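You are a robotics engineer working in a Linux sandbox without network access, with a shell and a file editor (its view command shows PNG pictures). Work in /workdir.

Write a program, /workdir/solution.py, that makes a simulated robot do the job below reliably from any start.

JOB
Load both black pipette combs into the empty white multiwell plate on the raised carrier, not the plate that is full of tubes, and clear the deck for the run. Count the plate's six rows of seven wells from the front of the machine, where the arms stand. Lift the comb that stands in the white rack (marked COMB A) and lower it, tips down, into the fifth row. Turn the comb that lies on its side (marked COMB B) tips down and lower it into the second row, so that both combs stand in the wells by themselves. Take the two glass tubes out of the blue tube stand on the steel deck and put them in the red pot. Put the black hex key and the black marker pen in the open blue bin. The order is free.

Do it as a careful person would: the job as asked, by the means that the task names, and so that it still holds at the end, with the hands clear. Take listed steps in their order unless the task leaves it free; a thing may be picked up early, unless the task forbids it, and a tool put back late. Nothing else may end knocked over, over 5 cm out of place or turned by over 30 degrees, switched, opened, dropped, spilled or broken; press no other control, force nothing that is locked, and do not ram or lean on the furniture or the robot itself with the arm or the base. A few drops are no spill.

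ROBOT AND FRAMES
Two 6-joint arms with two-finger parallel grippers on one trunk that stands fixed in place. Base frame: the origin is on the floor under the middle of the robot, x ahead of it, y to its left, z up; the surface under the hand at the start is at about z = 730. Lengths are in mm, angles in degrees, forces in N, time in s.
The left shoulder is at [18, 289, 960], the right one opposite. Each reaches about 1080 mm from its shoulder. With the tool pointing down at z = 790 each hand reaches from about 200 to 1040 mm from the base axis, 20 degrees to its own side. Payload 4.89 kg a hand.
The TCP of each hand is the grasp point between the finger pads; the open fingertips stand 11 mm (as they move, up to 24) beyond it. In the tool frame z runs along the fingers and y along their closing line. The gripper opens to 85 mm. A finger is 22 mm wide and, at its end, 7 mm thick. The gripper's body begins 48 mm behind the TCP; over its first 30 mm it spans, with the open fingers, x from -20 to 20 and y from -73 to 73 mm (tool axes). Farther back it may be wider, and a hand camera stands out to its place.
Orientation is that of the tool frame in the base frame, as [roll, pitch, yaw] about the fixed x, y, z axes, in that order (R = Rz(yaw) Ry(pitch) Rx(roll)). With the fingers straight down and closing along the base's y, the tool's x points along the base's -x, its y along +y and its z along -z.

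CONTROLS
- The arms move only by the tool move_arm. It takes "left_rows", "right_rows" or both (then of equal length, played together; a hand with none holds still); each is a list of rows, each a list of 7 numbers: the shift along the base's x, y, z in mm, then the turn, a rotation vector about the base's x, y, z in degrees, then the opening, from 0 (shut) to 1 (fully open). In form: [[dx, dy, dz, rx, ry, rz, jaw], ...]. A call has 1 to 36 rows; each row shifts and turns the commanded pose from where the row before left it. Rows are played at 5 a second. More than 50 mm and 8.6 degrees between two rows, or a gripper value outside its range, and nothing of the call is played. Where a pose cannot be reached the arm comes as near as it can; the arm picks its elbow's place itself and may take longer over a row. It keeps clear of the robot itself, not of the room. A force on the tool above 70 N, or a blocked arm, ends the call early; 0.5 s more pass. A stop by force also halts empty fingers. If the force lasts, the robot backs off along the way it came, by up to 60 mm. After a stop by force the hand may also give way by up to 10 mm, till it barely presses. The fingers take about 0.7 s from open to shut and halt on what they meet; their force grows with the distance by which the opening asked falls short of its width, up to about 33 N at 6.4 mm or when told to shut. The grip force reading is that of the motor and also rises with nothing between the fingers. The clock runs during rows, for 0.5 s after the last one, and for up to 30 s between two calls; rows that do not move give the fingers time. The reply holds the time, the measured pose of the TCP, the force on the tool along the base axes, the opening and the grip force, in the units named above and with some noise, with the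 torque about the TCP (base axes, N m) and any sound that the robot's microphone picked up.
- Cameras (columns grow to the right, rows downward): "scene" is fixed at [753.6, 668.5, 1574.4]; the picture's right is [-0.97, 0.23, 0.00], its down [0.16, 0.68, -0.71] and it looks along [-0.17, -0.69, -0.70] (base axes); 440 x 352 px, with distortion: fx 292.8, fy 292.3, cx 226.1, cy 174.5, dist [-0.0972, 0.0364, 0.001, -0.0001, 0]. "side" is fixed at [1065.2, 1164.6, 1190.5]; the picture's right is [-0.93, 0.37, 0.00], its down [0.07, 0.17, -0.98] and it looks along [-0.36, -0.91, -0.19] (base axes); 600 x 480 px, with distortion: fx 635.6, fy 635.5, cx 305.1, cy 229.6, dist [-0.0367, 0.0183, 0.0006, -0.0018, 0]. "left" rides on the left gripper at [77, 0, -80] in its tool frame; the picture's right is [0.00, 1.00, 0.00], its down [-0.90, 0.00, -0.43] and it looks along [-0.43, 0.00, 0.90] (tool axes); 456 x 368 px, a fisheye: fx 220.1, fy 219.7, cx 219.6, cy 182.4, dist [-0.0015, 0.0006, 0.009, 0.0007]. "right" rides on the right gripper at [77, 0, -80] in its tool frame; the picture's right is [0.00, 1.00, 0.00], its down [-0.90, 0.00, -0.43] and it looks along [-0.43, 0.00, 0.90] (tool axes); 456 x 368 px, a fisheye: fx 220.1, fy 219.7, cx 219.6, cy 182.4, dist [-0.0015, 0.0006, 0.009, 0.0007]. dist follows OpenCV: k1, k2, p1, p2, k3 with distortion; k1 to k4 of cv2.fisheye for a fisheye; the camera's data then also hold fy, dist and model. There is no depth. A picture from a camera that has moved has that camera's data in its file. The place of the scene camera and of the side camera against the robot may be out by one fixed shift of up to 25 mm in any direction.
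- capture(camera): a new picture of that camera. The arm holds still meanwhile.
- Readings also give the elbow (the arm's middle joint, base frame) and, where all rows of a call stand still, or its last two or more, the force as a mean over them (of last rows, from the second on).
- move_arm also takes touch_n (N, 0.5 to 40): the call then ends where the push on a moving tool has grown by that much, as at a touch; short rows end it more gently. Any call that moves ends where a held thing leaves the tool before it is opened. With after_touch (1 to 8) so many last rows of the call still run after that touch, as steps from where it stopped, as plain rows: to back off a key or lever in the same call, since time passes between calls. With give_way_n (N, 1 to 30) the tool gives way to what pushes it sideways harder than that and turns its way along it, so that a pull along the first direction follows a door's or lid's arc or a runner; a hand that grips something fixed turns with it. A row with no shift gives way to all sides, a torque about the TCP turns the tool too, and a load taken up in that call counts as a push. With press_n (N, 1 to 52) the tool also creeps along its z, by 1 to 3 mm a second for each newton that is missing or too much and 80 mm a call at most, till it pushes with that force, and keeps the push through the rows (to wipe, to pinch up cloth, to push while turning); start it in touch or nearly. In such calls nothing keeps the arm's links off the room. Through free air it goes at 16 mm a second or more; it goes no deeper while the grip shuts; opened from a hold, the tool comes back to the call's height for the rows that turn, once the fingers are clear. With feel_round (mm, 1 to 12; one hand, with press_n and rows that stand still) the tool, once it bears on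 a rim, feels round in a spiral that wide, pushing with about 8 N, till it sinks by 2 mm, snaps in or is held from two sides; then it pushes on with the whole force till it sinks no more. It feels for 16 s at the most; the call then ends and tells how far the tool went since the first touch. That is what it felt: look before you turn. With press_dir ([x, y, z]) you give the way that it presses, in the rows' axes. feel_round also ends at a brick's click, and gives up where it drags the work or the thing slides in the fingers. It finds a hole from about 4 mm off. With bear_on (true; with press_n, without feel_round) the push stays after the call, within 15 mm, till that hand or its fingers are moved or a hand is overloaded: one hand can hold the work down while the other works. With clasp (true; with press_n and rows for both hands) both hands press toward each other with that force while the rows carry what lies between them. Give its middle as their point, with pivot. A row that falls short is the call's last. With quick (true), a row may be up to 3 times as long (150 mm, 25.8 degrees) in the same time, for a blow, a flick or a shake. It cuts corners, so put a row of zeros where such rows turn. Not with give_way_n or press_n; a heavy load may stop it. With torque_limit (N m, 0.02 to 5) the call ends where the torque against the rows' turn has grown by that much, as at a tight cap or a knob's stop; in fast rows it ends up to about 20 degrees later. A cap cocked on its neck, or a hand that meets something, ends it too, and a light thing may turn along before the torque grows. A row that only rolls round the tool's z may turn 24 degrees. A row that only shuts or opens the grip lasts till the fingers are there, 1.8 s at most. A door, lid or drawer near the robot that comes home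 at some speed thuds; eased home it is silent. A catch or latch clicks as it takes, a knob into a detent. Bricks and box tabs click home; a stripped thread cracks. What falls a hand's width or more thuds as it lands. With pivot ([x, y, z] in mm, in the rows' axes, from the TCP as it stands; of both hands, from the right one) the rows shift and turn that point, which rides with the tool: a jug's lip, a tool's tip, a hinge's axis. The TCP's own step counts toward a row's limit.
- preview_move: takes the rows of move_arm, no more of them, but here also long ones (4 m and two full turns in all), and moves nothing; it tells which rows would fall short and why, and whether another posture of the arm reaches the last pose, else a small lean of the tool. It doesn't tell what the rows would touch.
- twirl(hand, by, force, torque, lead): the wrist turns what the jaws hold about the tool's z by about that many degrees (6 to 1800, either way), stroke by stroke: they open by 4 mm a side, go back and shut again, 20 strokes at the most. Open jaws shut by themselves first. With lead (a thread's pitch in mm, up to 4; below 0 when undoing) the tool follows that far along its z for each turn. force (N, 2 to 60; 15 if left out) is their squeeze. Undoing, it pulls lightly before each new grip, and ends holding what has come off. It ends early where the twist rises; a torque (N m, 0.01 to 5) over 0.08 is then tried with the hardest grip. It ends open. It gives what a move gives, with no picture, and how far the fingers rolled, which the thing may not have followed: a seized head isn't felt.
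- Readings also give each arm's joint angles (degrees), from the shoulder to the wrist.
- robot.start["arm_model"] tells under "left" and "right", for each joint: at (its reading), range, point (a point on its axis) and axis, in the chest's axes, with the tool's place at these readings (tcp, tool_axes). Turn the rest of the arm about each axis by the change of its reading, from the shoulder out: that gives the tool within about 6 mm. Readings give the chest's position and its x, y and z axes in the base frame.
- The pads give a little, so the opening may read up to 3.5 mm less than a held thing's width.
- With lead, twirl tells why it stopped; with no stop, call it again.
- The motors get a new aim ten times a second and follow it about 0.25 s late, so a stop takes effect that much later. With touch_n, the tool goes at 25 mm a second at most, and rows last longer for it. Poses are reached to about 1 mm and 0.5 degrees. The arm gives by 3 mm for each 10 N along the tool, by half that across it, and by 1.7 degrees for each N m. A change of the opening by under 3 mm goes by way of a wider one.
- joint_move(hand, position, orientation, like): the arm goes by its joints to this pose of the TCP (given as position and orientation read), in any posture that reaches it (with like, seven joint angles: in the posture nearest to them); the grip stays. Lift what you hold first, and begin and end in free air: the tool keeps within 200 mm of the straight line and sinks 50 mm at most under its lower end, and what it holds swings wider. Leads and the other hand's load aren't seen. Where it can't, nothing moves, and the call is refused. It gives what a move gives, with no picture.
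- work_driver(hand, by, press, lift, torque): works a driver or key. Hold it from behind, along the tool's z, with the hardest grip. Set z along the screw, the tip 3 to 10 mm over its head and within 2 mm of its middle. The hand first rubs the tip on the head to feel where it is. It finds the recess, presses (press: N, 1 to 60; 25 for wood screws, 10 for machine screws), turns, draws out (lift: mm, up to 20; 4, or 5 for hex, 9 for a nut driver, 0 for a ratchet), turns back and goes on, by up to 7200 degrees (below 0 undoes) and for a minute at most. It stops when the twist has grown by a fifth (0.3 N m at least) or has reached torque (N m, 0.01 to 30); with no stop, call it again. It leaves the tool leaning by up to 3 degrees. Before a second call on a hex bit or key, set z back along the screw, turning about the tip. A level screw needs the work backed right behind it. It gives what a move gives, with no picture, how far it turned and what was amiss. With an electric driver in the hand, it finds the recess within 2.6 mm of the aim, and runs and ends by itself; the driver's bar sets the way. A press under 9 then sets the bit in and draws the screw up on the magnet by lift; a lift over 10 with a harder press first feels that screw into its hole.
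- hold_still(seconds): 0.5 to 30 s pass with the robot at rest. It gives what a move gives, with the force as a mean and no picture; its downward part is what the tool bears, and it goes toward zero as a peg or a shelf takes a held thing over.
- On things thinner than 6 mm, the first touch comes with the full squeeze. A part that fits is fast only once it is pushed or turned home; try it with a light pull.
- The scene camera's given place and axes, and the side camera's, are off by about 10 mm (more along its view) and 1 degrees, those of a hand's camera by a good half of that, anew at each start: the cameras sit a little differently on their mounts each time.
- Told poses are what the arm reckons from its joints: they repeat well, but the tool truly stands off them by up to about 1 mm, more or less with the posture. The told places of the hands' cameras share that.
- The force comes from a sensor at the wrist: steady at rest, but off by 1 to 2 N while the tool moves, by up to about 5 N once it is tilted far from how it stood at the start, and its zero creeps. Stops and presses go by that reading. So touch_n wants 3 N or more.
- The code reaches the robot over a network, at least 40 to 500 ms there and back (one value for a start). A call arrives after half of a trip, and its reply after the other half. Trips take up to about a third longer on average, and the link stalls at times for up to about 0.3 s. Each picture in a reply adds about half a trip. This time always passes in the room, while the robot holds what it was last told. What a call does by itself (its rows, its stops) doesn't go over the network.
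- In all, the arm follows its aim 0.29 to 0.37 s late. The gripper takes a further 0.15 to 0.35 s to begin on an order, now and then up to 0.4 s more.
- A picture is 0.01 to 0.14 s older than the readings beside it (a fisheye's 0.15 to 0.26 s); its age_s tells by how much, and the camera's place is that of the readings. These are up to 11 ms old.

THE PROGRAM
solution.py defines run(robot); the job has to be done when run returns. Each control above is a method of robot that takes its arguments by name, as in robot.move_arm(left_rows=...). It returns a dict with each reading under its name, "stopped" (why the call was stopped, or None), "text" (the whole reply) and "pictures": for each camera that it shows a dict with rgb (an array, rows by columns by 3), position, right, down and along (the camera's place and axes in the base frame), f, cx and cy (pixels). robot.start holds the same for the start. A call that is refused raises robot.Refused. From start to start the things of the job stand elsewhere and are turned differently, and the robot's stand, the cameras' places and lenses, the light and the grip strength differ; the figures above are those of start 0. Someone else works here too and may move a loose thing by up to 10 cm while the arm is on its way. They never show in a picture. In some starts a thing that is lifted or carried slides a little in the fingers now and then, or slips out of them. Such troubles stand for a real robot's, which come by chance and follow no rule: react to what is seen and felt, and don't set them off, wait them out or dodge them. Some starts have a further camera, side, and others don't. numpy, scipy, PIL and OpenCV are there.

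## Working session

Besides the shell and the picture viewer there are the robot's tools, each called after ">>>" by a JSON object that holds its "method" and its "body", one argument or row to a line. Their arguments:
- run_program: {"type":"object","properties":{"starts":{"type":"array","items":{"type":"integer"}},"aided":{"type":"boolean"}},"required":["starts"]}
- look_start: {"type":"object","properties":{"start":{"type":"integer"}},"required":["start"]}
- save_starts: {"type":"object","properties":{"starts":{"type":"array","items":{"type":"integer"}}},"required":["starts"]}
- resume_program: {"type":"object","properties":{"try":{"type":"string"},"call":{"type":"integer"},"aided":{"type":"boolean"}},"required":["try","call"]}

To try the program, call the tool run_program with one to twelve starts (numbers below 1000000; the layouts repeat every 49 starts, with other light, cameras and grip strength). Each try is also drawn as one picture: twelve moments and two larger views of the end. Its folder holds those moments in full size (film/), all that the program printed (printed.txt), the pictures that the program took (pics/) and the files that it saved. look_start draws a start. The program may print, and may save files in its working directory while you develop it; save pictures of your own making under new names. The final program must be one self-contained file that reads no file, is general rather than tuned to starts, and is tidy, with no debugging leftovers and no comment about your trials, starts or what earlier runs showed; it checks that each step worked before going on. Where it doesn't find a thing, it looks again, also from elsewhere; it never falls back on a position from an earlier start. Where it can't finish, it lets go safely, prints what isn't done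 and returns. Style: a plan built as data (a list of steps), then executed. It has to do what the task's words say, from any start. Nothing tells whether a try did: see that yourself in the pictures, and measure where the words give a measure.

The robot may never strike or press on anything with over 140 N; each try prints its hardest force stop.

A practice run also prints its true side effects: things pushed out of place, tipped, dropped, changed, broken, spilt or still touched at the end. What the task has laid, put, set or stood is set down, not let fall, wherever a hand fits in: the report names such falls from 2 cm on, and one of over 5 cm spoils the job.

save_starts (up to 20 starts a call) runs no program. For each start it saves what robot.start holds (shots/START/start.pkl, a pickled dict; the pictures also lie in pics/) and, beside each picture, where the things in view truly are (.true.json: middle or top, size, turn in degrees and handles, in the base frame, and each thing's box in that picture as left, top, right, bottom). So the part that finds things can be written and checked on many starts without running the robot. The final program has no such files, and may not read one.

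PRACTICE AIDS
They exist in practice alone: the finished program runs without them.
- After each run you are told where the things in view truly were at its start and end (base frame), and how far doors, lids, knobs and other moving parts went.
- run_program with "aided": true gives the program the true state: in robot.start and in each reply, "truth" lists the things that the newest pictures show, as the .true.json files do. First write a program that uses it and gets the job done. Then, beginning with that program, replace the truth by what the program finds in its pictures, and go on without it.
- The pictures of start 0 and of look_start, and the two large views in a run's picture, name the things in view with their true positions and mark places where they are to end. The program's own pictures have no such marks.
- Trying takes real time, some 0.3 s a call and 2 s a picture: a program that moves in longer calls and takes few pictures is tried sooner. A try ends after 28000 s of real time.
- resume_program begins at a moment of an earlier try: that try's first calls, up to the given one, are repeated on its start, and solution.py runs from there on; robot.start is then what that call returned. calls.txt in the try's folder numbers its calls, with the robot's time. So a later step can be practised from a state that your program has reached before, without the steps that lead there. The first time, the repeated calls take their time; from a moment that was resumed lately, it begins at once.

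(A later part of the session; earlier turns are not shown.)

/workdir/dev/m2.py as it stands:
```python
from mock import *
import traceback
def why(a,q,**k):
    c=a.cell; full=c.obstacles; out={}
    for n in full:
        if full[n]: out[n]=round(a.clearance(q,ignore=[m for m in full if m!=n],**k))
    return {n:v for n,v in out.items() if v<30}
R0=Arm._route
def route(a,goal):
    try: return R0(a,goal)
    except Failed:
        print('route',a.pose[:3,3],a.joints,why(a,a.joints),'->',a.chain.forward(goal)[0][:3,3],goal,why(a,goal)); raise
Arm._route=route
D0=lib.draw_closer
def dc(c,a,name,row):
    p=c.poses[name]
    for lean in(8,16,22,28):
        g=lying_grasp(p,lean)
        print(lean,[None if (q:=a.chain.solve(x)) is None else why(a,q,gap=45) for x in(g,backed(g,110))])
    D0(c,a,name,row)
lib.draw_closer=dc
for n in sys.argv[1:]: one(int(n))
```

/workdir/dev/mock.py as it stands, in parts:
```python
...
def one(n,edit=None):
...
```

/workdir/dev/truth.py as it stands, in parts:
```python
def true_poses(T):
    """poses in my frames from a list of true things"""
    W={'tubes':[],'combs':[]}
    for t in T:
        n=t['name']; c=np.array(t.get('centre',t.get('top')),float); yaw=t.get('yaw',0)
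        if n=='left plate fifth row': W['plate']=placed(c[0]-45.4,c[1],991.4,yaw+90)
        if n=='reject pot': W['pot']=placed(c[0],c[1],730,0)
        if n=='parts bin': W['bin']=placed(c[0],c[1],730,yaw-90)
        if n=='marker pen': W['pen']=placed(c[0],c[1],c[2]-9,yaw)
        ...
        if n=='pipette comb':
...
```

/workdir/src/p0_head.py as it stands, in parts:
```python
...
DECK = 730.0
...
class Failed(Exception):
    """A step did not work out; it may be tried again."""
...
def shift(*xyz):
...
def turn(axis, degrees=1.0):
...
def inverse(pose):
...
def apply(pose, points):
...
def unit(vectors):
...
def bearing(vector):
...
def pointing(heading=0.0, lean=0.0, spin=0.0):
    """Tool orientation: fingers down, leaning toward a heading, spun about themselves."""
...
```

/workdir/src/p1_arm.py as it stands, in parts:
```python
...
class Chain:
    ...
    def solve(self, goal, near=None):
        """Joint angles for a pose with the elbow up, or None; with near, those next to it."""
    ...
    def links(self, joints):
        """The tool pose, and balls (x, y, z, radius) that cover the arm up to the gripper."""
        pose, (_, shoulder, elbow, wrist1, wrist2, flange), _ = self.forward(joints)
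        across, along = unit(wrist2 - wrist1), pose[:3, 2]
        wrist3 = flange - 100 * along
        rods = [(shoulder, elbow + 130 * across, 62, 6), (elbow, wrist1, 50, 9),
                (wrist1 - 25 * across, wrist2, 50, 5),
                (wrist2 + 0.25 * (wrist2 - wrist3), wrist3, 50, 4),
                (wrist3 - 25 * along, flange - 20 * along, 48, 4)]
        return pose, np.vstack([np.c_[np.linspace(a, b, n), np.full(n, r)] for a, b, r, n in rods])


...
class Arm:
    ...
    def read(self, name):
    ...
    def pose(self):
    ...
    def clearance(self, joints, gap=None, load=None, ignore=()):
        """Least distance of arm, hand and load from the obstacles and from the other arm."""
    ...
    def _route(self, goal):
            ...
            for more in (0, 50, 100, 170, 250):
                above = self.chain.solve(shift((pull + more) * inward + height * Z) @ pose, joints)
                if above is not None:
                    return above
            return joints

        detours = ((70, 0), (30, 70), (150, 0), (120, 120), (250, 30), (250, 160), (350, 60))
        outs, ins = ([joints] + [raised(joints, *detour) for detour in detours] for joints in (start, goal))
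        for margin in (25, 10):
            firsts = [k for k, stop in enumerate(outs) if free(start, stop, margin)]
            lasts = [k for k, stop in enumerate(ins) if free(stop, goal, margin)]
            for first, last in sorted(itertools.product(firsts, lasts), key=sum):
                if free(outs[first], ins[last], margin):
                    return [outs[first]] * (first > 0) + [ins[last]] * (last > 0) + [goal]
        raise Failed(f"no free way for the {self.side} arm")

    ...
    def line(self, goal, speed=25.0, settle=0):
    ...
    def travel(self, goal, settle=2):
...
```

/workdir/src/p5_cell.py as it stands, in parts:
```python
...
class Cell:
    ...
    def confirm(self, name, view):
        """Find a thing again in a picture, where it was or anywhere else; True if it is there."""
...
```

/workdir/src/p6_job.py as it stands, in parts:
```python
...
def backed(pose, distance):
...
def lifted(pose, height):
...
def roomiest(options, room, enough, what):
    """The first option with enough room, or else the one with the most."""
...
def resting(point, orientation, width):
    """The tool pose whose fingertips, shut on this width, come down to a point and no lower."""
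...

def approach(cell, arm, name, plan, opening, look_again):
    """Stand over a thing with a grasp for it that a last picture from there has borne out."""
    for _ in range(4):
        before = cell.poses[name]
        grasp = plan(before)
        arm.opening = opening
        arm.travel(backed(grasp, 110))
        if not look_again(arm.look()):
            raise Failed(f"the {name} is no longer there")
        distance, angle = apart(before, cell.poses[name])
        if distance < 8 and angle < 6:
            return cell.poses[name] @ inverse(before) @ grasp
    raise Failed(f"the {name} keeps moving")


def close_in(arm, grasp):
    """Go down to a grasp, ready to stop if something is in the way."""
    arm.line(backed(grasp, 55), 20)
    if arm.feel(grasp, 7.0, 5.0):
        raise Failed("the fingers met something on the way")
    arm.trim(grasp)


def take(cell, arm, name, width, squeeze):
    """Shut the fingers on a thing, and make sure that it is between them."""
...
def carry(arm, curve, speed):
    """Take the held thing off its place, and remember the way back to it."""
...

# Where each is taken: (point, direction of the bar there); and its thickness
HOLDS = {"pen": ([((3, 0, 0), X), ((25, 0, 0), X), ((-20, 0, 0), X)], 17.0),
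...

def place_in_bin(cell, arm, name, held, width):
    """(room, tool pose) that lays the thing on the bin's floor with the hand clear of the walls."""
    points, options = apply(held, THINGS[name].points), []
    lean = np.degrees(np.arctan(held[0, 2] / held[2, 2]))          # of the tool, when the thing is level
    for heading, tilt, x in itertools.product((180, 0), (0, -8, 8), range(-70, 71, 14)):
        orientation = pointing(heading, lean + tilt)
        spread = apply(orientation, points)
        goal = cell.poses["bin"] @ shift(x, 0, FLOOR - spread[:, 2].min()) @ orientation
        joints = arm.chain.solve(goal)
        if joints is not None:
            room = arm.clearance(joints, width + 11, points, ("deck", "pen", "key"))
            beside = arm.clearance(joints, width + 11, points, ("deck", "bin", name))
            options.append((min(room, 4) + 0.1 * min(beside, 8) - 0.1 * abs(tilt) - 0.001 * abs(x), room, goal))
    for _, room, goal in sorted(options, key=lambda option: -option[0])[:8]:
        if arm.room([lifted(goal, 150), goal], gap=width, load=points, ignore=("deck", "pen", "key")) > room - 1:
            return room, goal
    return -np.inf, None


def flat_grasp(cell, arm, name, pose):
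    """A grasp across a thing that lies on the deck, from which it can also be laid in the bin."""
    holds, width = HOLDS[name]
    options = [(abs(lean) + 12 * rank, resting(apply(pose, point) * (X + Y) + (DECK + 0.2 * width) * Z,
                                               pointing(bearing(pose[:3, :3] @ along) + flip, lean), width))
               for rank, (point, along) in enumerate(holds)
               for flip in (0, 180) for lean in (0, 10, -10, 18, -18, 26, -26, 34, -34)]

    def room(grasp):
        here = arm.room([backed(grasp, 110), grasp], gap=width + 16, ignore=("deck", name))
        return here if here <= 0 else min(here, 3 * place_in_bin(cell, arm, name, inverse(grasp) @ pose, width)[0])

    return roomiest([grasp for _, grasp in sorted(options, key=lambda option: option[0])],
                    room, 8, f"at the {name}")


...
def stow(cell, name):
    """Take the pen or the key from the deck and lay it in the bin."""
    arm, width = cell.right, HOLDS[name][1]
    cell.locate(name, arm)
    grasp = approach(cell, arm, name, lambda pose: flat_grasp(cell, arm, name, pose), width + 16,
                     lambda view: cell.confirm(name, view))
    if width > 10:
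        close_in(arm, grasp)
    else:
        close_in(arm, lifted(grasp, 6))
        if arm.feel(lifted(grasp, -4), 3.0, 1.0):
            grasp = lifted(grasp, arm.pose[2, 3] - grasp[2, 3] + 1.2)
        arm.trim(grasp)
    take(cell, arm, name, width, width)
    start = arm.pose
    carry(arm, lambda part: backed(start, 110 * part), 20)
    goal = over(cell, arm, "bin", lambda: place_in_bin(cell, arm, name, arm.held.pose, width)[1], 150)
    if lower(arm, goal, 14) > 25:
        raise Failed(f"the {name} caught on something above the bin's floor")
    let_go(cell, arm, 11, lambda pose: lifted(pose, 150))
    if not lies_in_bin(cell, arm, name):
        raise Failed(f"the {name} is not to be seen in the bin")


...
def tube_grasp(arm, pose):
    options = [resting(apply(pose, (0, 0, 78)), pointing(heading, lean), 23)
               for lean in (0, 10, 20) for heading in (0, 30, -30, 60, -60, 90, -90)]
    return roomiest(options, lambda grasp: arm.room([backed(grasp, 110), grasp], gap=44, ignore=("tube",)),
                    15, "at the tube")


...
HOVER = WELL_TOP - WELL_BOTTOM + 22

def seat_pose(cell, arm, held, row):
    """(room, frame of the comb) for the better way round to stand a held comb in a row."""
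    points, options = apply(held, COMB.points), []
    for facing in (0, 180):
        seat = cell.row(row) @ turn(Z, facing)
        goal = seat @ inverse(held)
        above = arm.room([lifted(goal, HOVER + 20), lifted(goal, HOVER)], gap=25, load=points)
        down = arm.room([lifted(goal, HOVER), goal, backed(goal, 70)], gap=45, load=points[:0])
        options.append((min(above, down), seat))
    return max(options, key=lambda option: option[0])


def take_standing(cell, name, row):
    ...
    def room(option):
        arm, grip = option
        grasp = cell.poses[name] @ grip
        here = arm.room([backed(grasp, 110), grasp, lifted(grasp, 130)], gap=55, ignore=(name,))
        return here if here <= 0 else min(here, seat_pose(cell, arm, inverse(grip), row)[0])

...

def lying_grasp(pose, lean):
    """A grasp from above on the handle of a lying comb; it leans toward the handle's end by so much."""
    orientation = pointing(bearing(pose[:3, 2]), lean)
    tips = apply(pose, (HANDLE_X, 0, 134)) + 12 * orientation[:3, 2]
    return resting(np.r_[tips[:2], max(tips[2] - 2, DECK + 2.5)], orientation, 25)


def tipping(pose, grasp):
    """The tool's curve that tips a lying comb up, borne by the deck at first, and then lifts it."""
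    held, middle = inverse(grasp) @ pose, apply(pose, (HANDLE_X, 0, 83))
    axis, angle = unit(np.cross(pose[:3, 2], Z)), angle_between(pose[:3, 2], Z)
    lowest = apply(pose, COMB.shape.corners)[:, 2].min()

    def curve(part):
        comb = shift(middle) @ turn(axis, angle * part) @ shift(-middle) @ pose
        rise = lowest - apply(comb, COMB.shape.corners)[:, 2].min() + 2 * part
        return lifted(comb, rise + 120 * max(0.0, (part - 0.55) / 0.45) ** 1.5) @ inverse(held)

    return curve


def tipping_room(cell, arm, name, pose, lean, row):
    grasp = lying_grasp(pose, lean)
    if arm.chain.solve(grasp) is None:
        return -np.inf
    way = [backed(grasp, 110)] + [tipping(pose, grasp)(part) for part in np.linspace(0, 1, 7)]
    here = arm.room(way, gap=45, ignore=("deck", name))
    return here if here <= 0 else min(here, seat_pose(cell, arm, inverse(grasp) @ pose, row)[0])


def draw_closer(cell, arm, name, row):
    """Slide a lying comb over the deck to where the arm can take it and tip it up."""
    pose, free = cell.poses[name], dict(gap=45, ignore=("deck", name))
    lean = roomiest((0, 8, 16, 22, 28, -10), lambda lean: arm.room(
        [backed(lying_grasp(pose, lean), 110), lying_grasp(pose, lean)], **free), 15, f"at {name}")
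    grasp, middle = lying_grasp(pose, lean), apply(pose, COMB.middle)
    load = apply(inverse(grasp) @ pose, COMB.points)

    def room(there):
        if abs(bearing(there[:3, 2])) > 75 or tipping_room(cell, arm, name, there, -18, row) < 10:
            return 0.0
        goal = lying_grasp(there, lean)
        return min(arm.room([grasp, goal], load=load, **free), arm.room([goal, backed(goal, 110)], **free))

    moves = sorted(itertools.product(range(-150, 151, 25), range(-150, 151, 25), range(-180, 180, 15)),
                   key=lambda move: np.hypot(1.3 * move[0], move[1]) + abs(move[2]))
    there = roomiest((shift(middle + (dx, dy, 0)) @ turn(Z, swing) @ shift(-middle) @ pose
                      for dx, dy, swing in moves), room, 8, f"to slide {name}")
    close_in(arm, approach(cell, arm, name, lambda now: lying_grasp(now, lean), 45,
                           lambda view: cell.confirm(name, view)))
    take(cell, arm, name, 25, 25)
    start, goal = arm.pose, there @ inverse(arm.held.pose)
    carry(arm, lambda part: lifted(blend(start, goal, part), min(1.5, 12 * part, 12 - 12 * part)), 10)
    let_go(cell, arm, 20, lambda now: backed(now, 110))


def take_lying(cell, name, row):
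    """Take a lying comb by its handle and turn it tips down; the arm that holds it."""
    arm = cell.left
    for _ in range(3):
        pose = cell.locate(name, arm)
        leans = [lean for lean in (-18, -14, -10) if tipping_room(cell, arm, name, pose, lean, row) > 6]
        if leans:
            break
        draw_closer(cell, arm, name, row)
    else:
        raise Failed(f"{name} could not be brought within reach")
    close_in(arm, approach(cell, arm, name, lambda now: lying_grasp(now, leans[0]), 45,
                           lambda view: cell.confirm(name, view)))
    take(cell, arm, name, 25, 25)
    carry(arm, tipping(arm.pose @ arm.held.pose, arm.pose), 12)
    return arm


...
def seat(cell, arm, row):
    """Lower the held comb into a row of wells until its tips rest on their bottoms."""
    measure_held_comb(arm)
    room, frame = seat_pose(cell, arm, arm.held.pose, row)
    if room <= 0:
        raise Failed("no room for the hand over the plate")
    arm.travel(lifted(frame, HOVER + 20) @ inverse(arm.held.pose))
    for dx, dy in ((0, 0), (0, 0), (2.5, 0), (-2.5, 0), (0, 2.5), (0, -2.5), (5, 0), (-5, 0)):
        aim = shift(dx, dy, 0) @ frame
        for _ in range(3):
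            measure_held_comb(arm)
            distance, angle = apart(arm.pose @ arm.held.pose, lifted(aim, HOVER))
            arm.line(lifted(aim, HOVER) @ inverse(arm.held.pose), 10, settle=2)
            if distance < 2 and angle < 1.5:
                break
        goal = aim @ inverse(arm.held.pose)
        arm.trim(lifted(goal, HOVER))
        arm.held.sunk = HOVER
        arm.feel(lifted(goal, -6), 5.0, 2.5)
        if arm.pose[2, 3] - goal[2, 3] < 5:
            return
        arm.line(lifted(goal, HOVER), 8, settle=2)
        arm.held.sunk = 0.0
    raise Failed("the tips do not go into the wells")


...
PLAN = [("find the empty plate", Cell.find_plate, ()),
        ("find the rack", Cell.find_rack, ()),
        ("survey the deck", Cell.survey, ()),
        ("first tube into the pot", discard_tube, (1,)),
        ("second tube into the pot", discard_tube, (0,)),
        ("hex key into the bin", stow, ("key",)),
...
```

```bash
cd /workdir; python3 - <<'EOF'
s=open('src/p6_job.py').read()
s=s.replace('def approach(cell, arm, name, plan, opening, look_again):','def approach(cell, arm, name, plan, opening, look_again, away=backed):')
s=s.replace('''        arm.travel(backed(grasp, 110))
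        if not look_again''','''        arm.travel(away(grasp, 100))
        if not look_again''')
s=s.replace("backed(grasp, 110), grasp], gap=width + 16","backed(grasp, 100), grasp], gap=width + 14").replace("flat_grasp(cell, arm, name, pose), width + 16","flat_grasp(cell, arm, name, pose), width + 14")
s=s.replace("[backed(grasp, 110), grasp], gap=44","[backed(grasp, 100), grasp], gap=44").replace("[backed(grasp, 110), grasp, lifted(grasp, 130)]","[backed(grasp, 100), grasp, lifted(grasp, 130)]")
s=s.replace("way = [backed(grasp, 110)] + [tipping","way = [lifted(grasp, 100)] + [tipping")
s=s.replace('''                           lambda view: cell.confirm(name, view)))
    take(cell, arm, name, 25, 25)
    carry(arm, tipping''','''                           lambda view: cell.confirm(name, view), lifted))
    take(cell, arm, name, 25, 25)
    carry(arm, tipping''')
s=s.replace("[backed(lying_grasp(pose, lean), 110), lying","[backed(lying_grasp(pose, lean), 100), lying")
s=s.replace('''    arm.line(backed(grasp, 55), 20)
''','''    arm.line(shift(0.5 * (arm.pose - grasp)[:3, 3]) @ grasp, 20)
''')
s=s.replace("backed(start, 110 * part), 20)","backed(start, 100 * part), 20)")
s=s.replace("tipping_room(cell, arm, name, there, -18, row) < 10","tipping_room(cell, arm, name, there, -15, row) < 9").replace("for lean in (-18, -14, -10) if tipping_room(cell, arm, name, pose, lean, row) > 6","for lean in (-18, -15, -13) if tipping_room(cell, arm, name, pose, lean, row) > 4")
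a=s.index("    options = [(abs(lean) + 12 * rank"); b=s.index("    def room(grasp):\n        here = arm.room([backed(grasp, 100), grasp], gap=width + 14")
s=s[:a]+'''    options = []
    for (rank, (point, along)), flip, lean, roll in itertools.product(
            enumerate(holds), (0, 180), (0, 10, -10, 18, -18, 26, -26, 34, -34), rolls):
        orientation = pointing(bearing(pose[:3, :3] @ along) + flip, lean) @ turn(X, roll)
        tips = np.r_[apply(pose, point)[:2], DECK + 0.15 * width]
        tips -= (0.35 * width * Z @ orientation[:3, 1]) * orientation[:3, 1] * (X + Y) * 0
        options.append((abs(lean) + 12 * rank + 2 * abs(roll), resting(tips, orientation, width)))

'''.replace("        tips -= (0.35 * width * Z @ orientation[:3, 1]) * orientation[:3, 1] * (X + Y) * 0\n","")+s[b:]
s=s.replace("    holds, width = HOLDS[name]\n","    holds, width, rolls = HOLDS[name]\n")
a=s.index("# Where each is taken"); b=s.index("def place_in_bin")
s=s[:a]+'''# Where each can be taken (point, direction of the bar there), its thickness, and the rolls it allows
HOLDS = {"pen": ([((x, 0, 0), X) for x in (3, 25, -20, 45, -45)], 17.0, (0, 14, -14)),
         "key": ([((14, 0, 0), X), ((45, 21, 0), Y), ((-15, 0, 0), X), ((-36, 0, 0), X)], 5.0, (0,))}


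'''+s[b:]
open('src/p6_job.py','w').write(s)
s=open('dev/m2.py').read()
s=s.replace("lib.draw_closer=dc\n","")
open('dev/m2.py','w').write(s)
EOF
(python3 dev/m2.py 3 0 46 > tmp/mockA.txt 2>&1 &  python3 dev/m2.py 7 35 6 > tmp/mockB.txt 2>&1; wait); cat tmp/mockA.txt tmp/mockB.txt | uniq | cut -c1-300
```

```text
3 [ 881. -233.] 332s 106c 45p cpu90  key:0,12 >8 pen:0,107 >5 A:40,42 >84 ['comb B into the second row: no room for the hand to slide comb B']
0 [ 881. -183.] 383s 125c 47p cpu22  key:10,18 >6 pen:0,19 >3 A:40,49 >84 B:16,62 >100 [840. 116.]38 B:15,89 >17 [ 845. -183.]-14 []
46 [ 881. -183.] 387s 126c 47p cpu24  key:18,8 >2 pen:17,8 >6 A:40,21 >84 B:16,62 >100 [840. 116.]38 B:15,89 >17 [ 845. -183.]-14 []
route [557.16 -72.26 940.85] [ 22.23  19.57  97.35 116.93  90.   -12.75] {'carrier': 28} -> [573.76 -77.16 854.74] [ 21.21  27.2  100.77 127.98  90.   159.21] {'carrier': 8}
route [557.16 -72.26 940.85] [ 22.23  19.57  97.35 116.93  90.   -12.75] {'carrier': 28} -> [573.76 -77.16 854.74] [ 21.21  27.2  100.77 127.98  90.   159.21] {'carrier': 9}
7 [ 781. -183.] 348s 113c 46p cpu25  pen:0,72 >6 A:40,56 >84 B:0,30 >55 [890.  91.]8 B:15,13 >17 [ 845. -183.]-8 ['hex key into the bin: no free way for the right arm']
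route [ 609.13 -178.33  924.88] [  8.26  14.05 118.63 155.89  83.76 -14.2 ] {} -> [645.94 -46.2  839.69] [ 31.96  45.57  74.21 106.8  121.71 113.66] {'carrier': 9}
35 [ 831. -133.] 353s 112c 46p cpu32  pen:0,98 >6 A:40,39 >84 B:0,30 >80 [865. 116.]8 B:15,38 >17 [ 845. -183.]-7 ['hex key into the bin: no free way for the right arm']
6 [ 781. -133.] 386s 125c 47p cpu24  key:18,42 >4 pen:0,31 >5 A:40,28 >84 B:0,30 >55 [890.  91.]8 B:15,13 >17 [ 845. -183.]-6 []
```

```bash
cd /workdir; python3 - <<'EOF'
s=open('src/p1_arm.py').read()
s=s.replace("for margin in (25, 10):","for margin in (20, 8, 2):")
s=s.replace("np.full(n, r)] for a, b, r, n in rods])","np.full(n, r + 8)] for a, b, r, n in rods])")
s=s.replace("and balls (x, y, z, radius) that cover the arm up to the gripper.","and balls (x, y, z, radius) that amply cover the arm up to the gripper.")
open('src/p1_arm.py','w').write(s)
s=open('src/p6_job.py').read()
s=s.replace('room, 8, f"at the {name}")','room, 11, f"at the {name}")')
open('src/p6_job.py','w').write(s)
EOF
cat > dev/m3.py <<'EOF'
from mock import *
def why(a,q,**k):
    c=a.cell; full=c.obstacles; out={}
    for n in full:
        if full[n]: out[n]=round(a.clearance(q,ignore=[m for m in full if m!=n],**k))
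    return {n:v for n,v in out.items() if v<30}
def dc(c,a,name,row):
    p=c.poses[name]
    for lean in(-15,-18,-22,-26):
        held=inverse(lying_grasp(p,lean))@p; g=c.row(row)@inverse(held)
        print(lean,[None if (q:=a.chain.solve(x)) is None else (q.round(),why(a,q,gap=45)) for x in(g,lifted(g,HOVER),lifted(g,HOVER+20))])
    sys.exit()
lib.draw_closer=dc
lib.PLAN[3:8]=[]
for n in sys.argv[1:]: one(int(n))
EOF
python3 dev/m3.py 3;python3 dev/m3.py 0
```

```text
-15 [(array([ 41.,  77.,  11., 158., 129.,  13.]), {'carrier': 17}), None, None]
-18 [(array([ 41.,  75.,  13., 155., 129.,  15.]), {'carrier': 24}), None, None]
-22 [(array([ 41.,  73.,  13., 149., 127.,  18.]), {}), None, None]
-26 [(array([ 40.,  73.,  11., 142., 126.,  20.]), {}), None, None]
-15 [(array([ 38.,  65.,  36., 172., 127.,  12.]), {'carrier': 17}), (array([ 38.,  63.,  31., 165., 127.,  12.]), {}), (array([ 38.,  63.,  29., 162., 127.,  12.]), {})]
-18 [(array([ 38.,  63.,  37., 167., 126.,  14.]), {'carrier': 24}), (array([ 38.,  62.,  31., 160., 126.,  14.]), {}), (array([ 38.,  61.,  29., 158., 126.,  14.]), {})]
-22 [(array([ 38.,  62.,  37., 161., 125.,  16.]), {}), (array([ 38.,  61.,  31., 154., 125.,  16.]), {}), (array([ 38.,  61.,  28., 151., 125.,  16.]), {})]
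-26 [(array([ 38.,  61.,  36., 155., 123.,  19.]), {}), (array([ 38.,  60.,  29., 147., 123.,  19.]), {}), (array([ 38.,  60.,  25., 144., 123.,  19.]), {})]
```

```bash
cd /workdir; python3 - <<'EOF'
s=open('src/p6_job.py').read()
a=s.index("def lying_grasp("); b=s.index("def tipping(pose, grasp):")
s=s[:a]+'''def lying_grasp(pose, lean, roll=0):
    """A grasp from above on the handle of a lying comb, leaning toward its end and rolled about it."""
    orientation = turn(pose[:3, 2], roll) @ pointing(bearing(pose[:3, 2]), lean)
    tips = apply(pose, (HANDLE_X, 0, 134)) + 10 * orientation[:3, 2]
    return resting(np.r_[tips[:2], max(tips[2] - 5, DECK + 2)], orientation, 25)


'''+s[b:]
a=s.index("def tipping_room("); b=s.index("def draw_closer(")
s=s[:a]+'''def tipping_room(arm, name, pose, slant):
    grasp = lying_grasp(pose, *slant)
    if arm.chain.solve(lifted(grasp, 100)) is None:
        return -np.inf
    way = [lifted(grasp, 100)] + [tipping(pose, grasp)(part) for part in np.linspace(0, 1, 7)]
    return arm.room(way, gap=40, ignore=("deck", name))


'''+s[b:]
s=s.replace("def draw_closer(cell, arm, name, row):","def draw_closer(cell, arm, name, slant):")
s=s.replace("tipping_room(cell, arm, name, there, -15, row) < 9","tipping_room(arm, name, shift(12 * unit(middle - arm.chain.base) * (X + Y)) @ there, slant) < 15")
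a=s.index("        leans = [lean for lean in"); b=s.index("    else:\n        raise Failed(f\"{name} could not be brought")
s=s[:a]+'''        slant = roomiest([(lean, roll) for roll in (0, 6, -6, 11, -11) for lean in (-16, -20)],
                         lambda slant: seat_pose(cell, arm, inverse(lying_grasp(pose, *slant)) @ pose, row, 45)[0],
                         12, "over the plate")
        if tipping_room(arm, name, pose, slant) > 8:
            break
        draw_closer(cell, arm, name, slant)
'''+s[b:]
s=s.replace("lambda now: lying_grasp(now, leans[0]), 45,","lambda now: lying_grasp(now, *slant), 40,")
s=s.replace("def seat_pose(cell, arm, held, row):","def seat_pose(cell, arm, held, row, spare=15):").replace("above = arm.room([lifted(goal, HOVER + 20)","above = arm.room([lifted(goal, HOVER + spare)").replace("arm.travel(lifted(frame, HOVER + 20)","arm.travel(lifted(frame, HOVER + 15)")
s=s.replace("min(here, seat_pose(cell, arm, inverse(grip), row)[0])","min(here, seat_pose(cell, arm, inverse(grip), row, 45)[0])")
open('src/p6_job.py','w').write(s)
EOF
(python3 dev/m2.py 3 0 46 8 > tmp/mockA.txt 2>&1 &  python3 dev/m2.py 7 35 10 30 > tmp/mockB.txt 2>&1; wait); cat tmp/mockA.txt tmp/mockB.txt | uniq | cut -c1-300
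```

```text
3 [ 881. -233.] 384s 122c 47p cpu20  key:0,12 >8 pen:0,107 >5 A:40,42 >84 B:16,63 >112 [865. 141.]38 B:19,58 >20 [ 845. -183.]-25 []
0 [ 881. -183.] 379s 123c 47p cpu23  key:10,18 >6 pen:0,19 >3 A:40,49 >84 B:16,62 >85 [840. 166.]38 B:16,62 >19 [ 845. -183.]-15 []
46 [ 881. -183.] 384s 124c 47p cpu26  key:18,8 >2 pen:29,12 >6 A:40,21 >84 B:16,62 >85 [840. 166.]38 B:16,62 >19 [ 845. -183.]-15 []
8 [ 831. -233.] 392s 126c 47p cpu20  key:26,22 >8 pen:0,58 >5 A:40,61 >84 B:8,46 >113 [865. 141.]38 B:16,52 >19 [ 845. -183.]-18 []
7 [ 781. -183.] 375s 123c 47p cpu18  key:10,37 >8 pen:0,72 >5 A:40,56 >84 B:0,30 >87 [865.  91.]23 B:16,34 >19 [ 845. -183.]-8 []
35 [ 831. -133.] 386s 123c 47p cpu21  key:34,3 >8 pen:0,98 >5 A:40,39 >84 B:0,30 >87 [865. 116.]23 B:16,34 >19 [ 845. -183.]-7 []
10 [ 881. -133.] 383s 122c 47p cpu22  key:34,49 >7 pen:0,18 >5 A:40,40 >84 B:8,46 >104 [840. 116.]38 B:16,77 >19 [ 845. -183.]-9 []
30 [ 781. -233.] 382s 123c 47p cpu18  key:0,38 >8 pen:0,65 >5 A:40,17 >84 B:0,30 >87 [865.  91.]23 B:16,34 >19 [ 845. -183.]-12 []
```

```bash
cd /workdir && ls && wc -l src/*.py dev/*.py && cat src/p0_head.py src/p1_arm.py
```

```text
dev
pics
runs
shots
solution.py
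src
start0
tmp
   119 src/p0_head.py
   295 src/p1_arm.py
   209 src/p2_view.py
   176 src/p3_shape.py
   118 src/p4_things.py
   179 src/p5_cell.py
   477 src/p6_job.py
     6 dev/a1.py
     8 dev/a2.py
    55 dev/a3.py
     7 dev/a4.py
    13 dev/a5.py
     8 dev/a6.py
    23 dev/a7.py
    16 dev/a8.py
     7 dev/a9.py
    14 dev/b1.py
    35 dev/base.py
    71 dev/collect.py
    28 dev/e1.py
    30 dev/e2.py
    34 dev/e3.py
    24 dev/e4.py
    33 dev/kin.py
    80 dev/lib.py
    21 dev/m2.py
    15 dev/m3.py
    25 dev/meas.py
    68 dev/mock.py
    31 dev/t1.py
    38 dev/t2.py
     6 dev/t3.py
    10 dev/t4.py
    16 dev/tab.py
    16 dev/truth.py
    17 dev/up.py
    50 dev/vis.py
  2378 total
"""Load two pipette combs into the empty multiwell plate and clear the deck.

Lengths are in mm, angles in degrees, poses are 4x4 matrices in the base frame.
Everything is found with the two hand cameras, which first calibrate themselves
on the wells of the plate and on the holes of the comb rack.
"""
import itertools

import cv2
import numpy as np
from scipy.optimize import least_squares
from scipy.spatial.transform import Rotation

DECK = 730.0
X, Y, Z = np.eye(3)


class Failed(Exception):
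    """A step did not work out; it may be tried again."""


class Slipped(Failed):
    """The held thing has left the fingers."""


# ---------------------------------------------------------------- geometry

def shift(*xyz):
    pose = np.eye(4)
    pose[:3, 3] = np.hstack(xyz)
    return pose


def turn(axis, degrees=1.0):
    pose = np.eye(4)
    pose[:3, :3] = cv2.Rodrigues(np.radians(degrees) * np.asarray(axis, float))[0]
    return pose


def placed(x, y, z, yaw):
    return shift(x, y, z) @ turn(Z, yaw)


def inverse(pose):
    return np.linalg.inv(pose)


def apply(pose, points):
    return np.asarray(points, float) @ pose[:3, :3].T + pose[:3, 3]


def unit(vectors):
    return vectors / np.maximum(np.linalg.norm(vectors, axis=-1, keepdims=True), 1e-9)


def bearing(vector):
    return float(np.degrees(np.arctan2(vector[1], vector[0])))


def angle_between(a, b):
    return float(np.degrees(np.arccos(np.clip(unit(a) @ unit(b), -1, 1))))


def change(a, b):
    """The shift and the rotation vector, in base axes, that lead from pose a to pose b."""
    rotation = Rotation.from_matrix(b[:3, :3] @ a[:3, :3].T)
    return np.r_[b[:3, 3] - a[:3, 3], rotation.as_rotvec(degrees=True)]


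def apart(a, b):
    """Distance and angle between two poses."""
    step = change(a, b)
    return np.linalg.norm(step[:3]), np.linalg.norm(step[3:])


def blend(a, b, part):
    step = change(a, b) * part
    pose = turn(step[3:]) @ a
    pose[:3, 3] = a[:3, 3] + step[:3]
    return pose


def pointing(heading=0.0, lean=0.0, spin=0.0):
    """Tool orientation: fingers down, leaning toward a heading, spun about themselves."""
    return turn(Z, heading) @ turn(Y, -lean) @ turn(Z, spin) @ turn(Y, 180)


def box_points(low, high, spacing):
    """Points on the faces of a box."""
    axes = [np.linspace(a, b, int(np.ceil(abs(b - a) / spacing)) + 1) for a, b in zip(low, high)]
    points = np.stack(np.meshgrid(*axes), -1).reshape(-1, 3)
    return points[(np.isclose(points, low) | np.isclose(points, high)).any(1)]


class Obstacle:
    """A box with rounded upright corners; with a wall thickness it is an open vessel."""

    def __init__(self, pose, low, high, corner=0.0, wall=None):
        low, high = np.array(low, float), np.array(high, float)
        self.into = inverse(pose @ shift((low + high) / 2))
        self.half, self.corner, self.wall = (high - low) / 2, corner, wall

    def distance(self, points):
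        out = np.abs(apply(self.into, points)) - self.half
        flat = self._join(out[:, 0] + self.corner, out[:, 1] + self.corner) - self.corner
        if self.wall:
            flat = np.abs(flat + self.wall / 2) - self.wall / 2
        return self._join(flat, out[:, 2])

    @staticmethod
    def _join(a, b):
        return np.hypot(np.maximum(a, 0), np.maximum(b, 0)) + np.minimum(np.maximum(a, b), 0)

    def hides(self, eye, points):
        """Which points lie behind or inside the box."""
        start, half = apply(self.into, eye), self.half - 0.2 * self.corner * (X + Y)
        run = apply(self.into, points) - start + 1e-9
        near, far = (-half - start) / run, (half - start) / run
        return np.minimum(near, far).max(1).clip(0) < np.maximum(near, far).min(1).clip(max=1)

# ---------------------------------------------------------------- the arms

OPEN = 85.0
LENS = np.array([77.0, 0.0, -80.0])
HAND_BALLS = np.array([[0, 0, -88, 38], [0, 0, -125, 46], [-46, 0, -99, 32],
                       [60, 0, -112, 15], [88, 0, -98, 27]], float)


def fingertip(gap):
    """How far the fingertips stand beyond the TCP at an opening."""
    return 24.0 - 13.0 * (gap / OPEN) ** 2.3


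def hand_boxes(gap):
    """Pads, finger links and knuckles as (low, high) boxes in the tool frame."""
    tip, half = fingertip(gap), gap / 2
    boxes = [((-20, -61 - 0.28 * half, -95), (20, 61 + 0.28 * half, -58)),
             ((-20, -50 - 0.54 * half, -58), (20, 50 + 0.54 * half, tip - 59))]
    for side in (-1, 1):
        boxes.append(((-11, side * half, tip - 38), (11, side * (half + 8), tip)))
        boxes.append(((-18, side * (half - 2), tip - 59), (18, side * (half + 32), tip - 38)))
    return boxes


def viewpoint(target, distance, orientation, down=14.0, aside=0.0):
    """The tool pose that shows a point at these angles from the tool's axis, clear of the fingers."""
    sight = unit(np.array([-np.tan(np.radians(down)), np.tan(np.radians(aside)), 1]))
    return shift(target) @ orientation @ shift(-LENS - distance * sight)


class Chain:
    """Kinematics of one arm."""

    def __init__(self, start, side):
        model = start["arm_model"][side]
        self.used = [i for i, axis in enumerate(model["axis"]) if np.any(axis)]
        chest = shift(start["chest position"])
        self.points = apply(chest, np.array(model["point"])[self.used])
        self.axes = unit(np.array(model["axis"])[self.used])
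        self.rest = np.array(model["at"])[self.used]
        self.low, self.high = np.array(model["range"])[self.used].T + np.array([[6.0], [-6.0]])
        self.low[4], self.high[4] = 25.0, 155.0          # clear of the wrist's singular postures
        self.tool = chest @ shift(model["tcp"])
        self.tool[:3, :3] = Rotation.from_matrix(np.array(model["tool_axes"]).T).as_matrix()
        self.base = self.points[0]

    def forward(self, joints):
        """Tool pose, and a point and the axis of each joint."""
        pose, points, axes = np.eye(4), [], []
        for point, axis, angle in zip(self.points, self.axes, joints - self.rest):
            points.append(pose[:3, :3] @ point + pose[:3, 3])
            axes.append(pose[:3, :3] @ axis)
            step = turn(axis, angle)
            step[:3, 3] = point - step[:3, :3] @ point
            pose = pose @ step
        return pose @ self.tool, np.array(points), np.array(axes)

    def solve(self, goal, near=None):
        """Joint angles for a pose with the elbow up, or None; with near, those next to it."""
        joints = np.array(self.rest if near is None else near, float)
        for _ in range(40):
            pose, points, axes = self.forward(joints)
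            error = change(pose, goal) * np.r_[1, 1, 1, 3.5, 3.5, 3.5]
            if np.linalg.norm(error) < 0.2:
                if near is None:
                    joints[5] = (joints[5] + 180) % 360 - 180
                return joints if self.low[5] < joints[5] < self.high[5] else None
            jacobian = np.r_[np.radians(np.cross(axes, pose[:3, 3] - points).T), 3.5 * axes.T]
            step = np.linalg.solve(jacobian.T @ jacobian + 0.005 * np.eye(6), jacobian.T @ error)
            joints += step * min(1.0, 25 / np.abs(step[:5]).max())
            joints[:5] = np.clip(joints[:5], self.low[:5], self.high[:5])
        return None

    def links(self, joints):
        """The tool pose, and balls (x, y, z, radius) that amply cover the arm up to the gripper."""
        pose, (_, shoulder, elbow, wrist1, wrist2, flange), _ = self.forward(joints)
        across, along = unit(wrist2 - wrist1), pose[:3, 2]
        wrist3 = flange - 100 * along
        rods = [(shoulder, elbow + 130 * across, 62, 6), (elbow, wrist1, 50, 9),
                (wrist1 - 25 * across, wrist2, 50, 5),
                (wrist2 + 0.25 * (wrist2 - wrist3), wrist3, 50, 4),
                (wrist3 - 25 * along, flange - 20 * along, 48, 4)]
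        return pose, np.vstack([np.c_[np.linspace(a, b, n), np.full(n, r + 8)] for a, b, r, n in rods])


class Held:
    """A thing in the fingers: its pose in the tool frame and the way by which it was taken."""

    def __init__(self, name, pose, width, way):
        self.name, self.pose, self.width, self.way = name, pose, width, way
        self.sunk = 0.0                     # how far it must rise to be free of where it is being put

    @property
    def points(self):
        return apply(self.pose, THINGS[self.name].points)


class Arm:
    """One arm with its gripper and camera. Free moves are checked against the known obstacles."""

    def __init__(self, cell, side):
        self.cell, self.side = cell, side
        self.chain = Chain(cell.reading, side)
        self.mount = np.zeros(6)            # where the camera sits, against its given place
        self.opening = OPEN                 # the opening last asked for
        self.held = None
        self._hands = {}

    def read(self, name):
        return np.array(self.cell.reading[f"{self.side}_{name}"], float)

    @property
    def pose(self):
        pose = shift(self.read("position"))
        pose[:3, :3] = Rotation.from_euler("xyz", self.read("orientation"), degrees=True).as_matrix()
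        return pose

    @property
    def joints(self):
        return self.read("joint angles")[self.chain.used]

    @property
    def gap(self):
        return float(self.read("finger_gap"))

    def heading(self, point):
        return bearing(np.asarray(point) - self.chain.base)

    # -- planning

    def hand(self, gap):
        gap = round(gap)
        if gap not in self._hands:
            points = np.vstack([box_points(low, high, 11) for low, high in hand_boxes(gap)])
            self._hands[gap] = np.r_[np.c_[points, np.zeros(len(points))], HAND_BALLS]
        return self._hands[gap]

    def clearance(self, joints, gap=None, load=None, ignore=()):
        """Least distance of arm, hand and load from the obstacles and from the other arm."""
        pose, links = self.chain.links(joints)
        hand = self.hand(self.gap if gap is None else gap)
        load = self.held.points if load is None and self.held else load
        if load is not None:
            hand = np.r_[hand, np.c_[load, np.zeros(len(load))]]
        balls = np.r_[links, np.c_[apply(pose, hand[:, :3]), hand[:, 3]]]
        nearest = [(obstacle.distance(balls[:, :3]) - balls[:, 3]).min()
                   for name, group in self.cell.obstacles.items() if name not in ignore
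                   for obstacle in group]
        other = self.cell.other(self)
        there, theirs = other.chain.links(other.joints)
        theirs = np.r_[theirs, [np.r_[apply(there, [10, 0, -60]), 100]]]
        ours = np.r_[links, [np.r_[apply(pose, [10, 0, -60]), 100]]]
        between = np.linalg.norm(ours[:, None, :3] - theirs[:, :3], axis=2) - ours[:, 3:] - theirs[:, 3]
        return min(nearest + [between.min() - 20])

    def trace(self, poses, near=None):
        """Joint angles along straight lines through the poses, or None if one is out of reach."""
        path = [self.chain.solve(poses[0], near)]
        for a, b in zip(poses, poses[1:]):
            distance, angle = apart(a, b)
            count = int(max(distance / 25, angle / 8)) + 1
            for k in range(1, count + 1):
                if path[-1] is None:
                    return None
                path.append(self.chain.solve(blend(a, b, k / count), path[-1]))
        return None if path[-1] is None else path

    def room(self, poses, **options):
        """The least clearance along straight lines through the poses; -inf if out of reach."""
        path = self.trace(poses)
        return -np.inf if path is None else min(self.clearance(q, **options) for q in path)

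    def _route(self, goal):
        """Postures to pass through, each leg straight in the joints and clear of all obstacles."""
        start = self.joints
        ends = [self.clearance(start), self.clearance(goal)]

        def free(a, b, margin):
            count = int(np.abs((b - a) * [1, 1, 0.7, 0.4, 0.4, 0.2]).max() / 1.5) + 2
            for part in np.linspace(0, 1, count):
                joints = a + (b - a) * part
                need = min([margin] + [end - 2 + 1.5 * np.abs(joints - q).max()
                                       for end, q in zip(ends, (start, goal))])
                if self.clearance(joints) < need:
                    return False
            return True

        def raised(joints, height, pull):
            pose = self.chain.forward(joints)[0]
            inward = unit((self.chain.base - pose[:3, 3]) * [1, 1, 0])
            for more in (0, 50, 100, 170, 250):
                above = self.chain.solve(shift((pull + more) * inward + height * Z) @ pose, joints)
                if above is not None:
                    return above
            return joints

        detours = ((70, 0), (30, 70), (150, 0), (120, 120), (250, 30), (250, 160), (350, 60))
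        outs, ins = ([joints] + [raised(joints, *detour) for detour in detours] for joints in (start, goal))
        for margin in (20, 8, 2):
            firsts = [k for k, stop in enumerate(outs) if free(start, stop, margin)]
            lasts = [k for k, stop in enumerate(ins) if free(stop, goal, margin)]
            for first, last in sorted(itertools.product(firsts, lasts), key=sum):
                if free(outs[first], ins[last], margin):
                    return [outs[first]] * (first > 0) + [ins[last]] * (last > 0) + [goal]
        raise Failed(f"no free way for the {self.side} arm")

    # -- moving

    def _play(self, poses, settle=0, **options):
        """Play poses as rows. True if a touch that was asked for ended the move."""
        steps = [change(a, b) for a, b in zip([self.pose] + poses, poses)] + [np.zeros(6)] * settle
        rows = [[float(value) for value in step] + [self.opening / OPEN] for step in steps]
        for first in range(0, len(rows), 36):
            self.cell.reading = self.cell.robot.move_arm(
                **{f"{self.side}_rows": rows[first:first + 36]}, **options)
            stopped = self.cell.reading["stopped"]
            if stopped and "left the tool" in stopped:
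                self.held = None
                raise Slipped("it slipped out of the fingers")
            if stopped and "as much as was asked" in stopped:
                return True
            if stopped:
                raise Failed(stopped)
        return False

    @staticmethod
    def _eased(curve, speed):
        """Poses along curve(0..1), at most speed mm a row, with a soft start and end."""
        marks = [curve(part) for part in np.linspace(0, 1, 9)]
        distance, angle = np.max([apart(a, b) for a, b in zip(marks, marks[1:])], axis=0) * 8
        count = int(max(distance / speed, angle / min(7.5, speed / 4))) + 3
        pace = np.minimum(np.minimum(np.arange(count), np.arange(count)[::-1]) + 0.5, 2.0)
        return [curve(part) for part in np.cumsum(pace) / pace.sum()]

    def follow(self, curve, speed, settle=0, **options):
        touched = self._play(self._eased(curve, speed), settle, **options)
        if not touched and apart(self.pose, curve(1.0))[0] > 8:
            raise Failed(f"the {self.side} arm fell short")
        return touched

    def line(self, goal, speed=25.0, settle=0):
        start = self.pose
        self.follow(lambda part: blend(start, goal, part), speed, settle)

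    def trim(self, goal):
        """Take out what is left between the tool and a pose close by."""
        for _ in range(3):
            distance, angle = apart(self.pose, goal)
            if distance < 0.4 and angle < 0.2:
                break
            self._play([blend(self.pose, goal, 0.5), goal], settle=2)

    def feel(self, goal, force=4.0, speed=4.0):
        """Go straight toward a pose until something is touched; True if it was."""
        start = self.pose
        distance, angle = apart(start, goal)
        count = int(max(distance / speed, angle / 2)) + 1
        return self._play([blend(start, goal, k / count) for k in range(1, count + 1)], touch_n=force)

    def travel(self, goal, settle=2):
        joints = self.chain.solve(goal)
        if joints is None:
            raise Failed(f"out of reach of the {self.side} arm")
        speed = 28.0 if self.held else 42.0
        route = self._route(joints)
        for count, stop in enumerate(route, 1):
            start, last = self.joints, count == len(route)
            end = goal if last else self.chain.forward(stop)[0]
            self.follow(lambda part: end if part > 0.9999 else
                        self.chain.forward(start + (stop - start) * part)[0],
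                        speed, settle * last)

    def grip(self, opening):
        self.opening = float(np.clip(opening, 0, OPEN))
        self._play([], settle=3)

    def check_grip(self):
        if self.gap < max(self.held.width - 4.5, self.opening + 0.8):
            self.held = None
            raise Slipped("it is no longer in the fingers")

    def look(self):
        picture = self.cell.robot.capture(camera=self.side)["pictures"][self.side]
        return View(picture, self.mount, self.pose, self.gap)

    def look_from(self, poses):
        """A picture from the first of these poses that can be reached, or None."""
        for pose in poses:
            joints = self.chain.solve(pose)
            if joints is not None and self.clearance(joints) > 25:
                self.travel(pose)
                return self.look()
        return None
```

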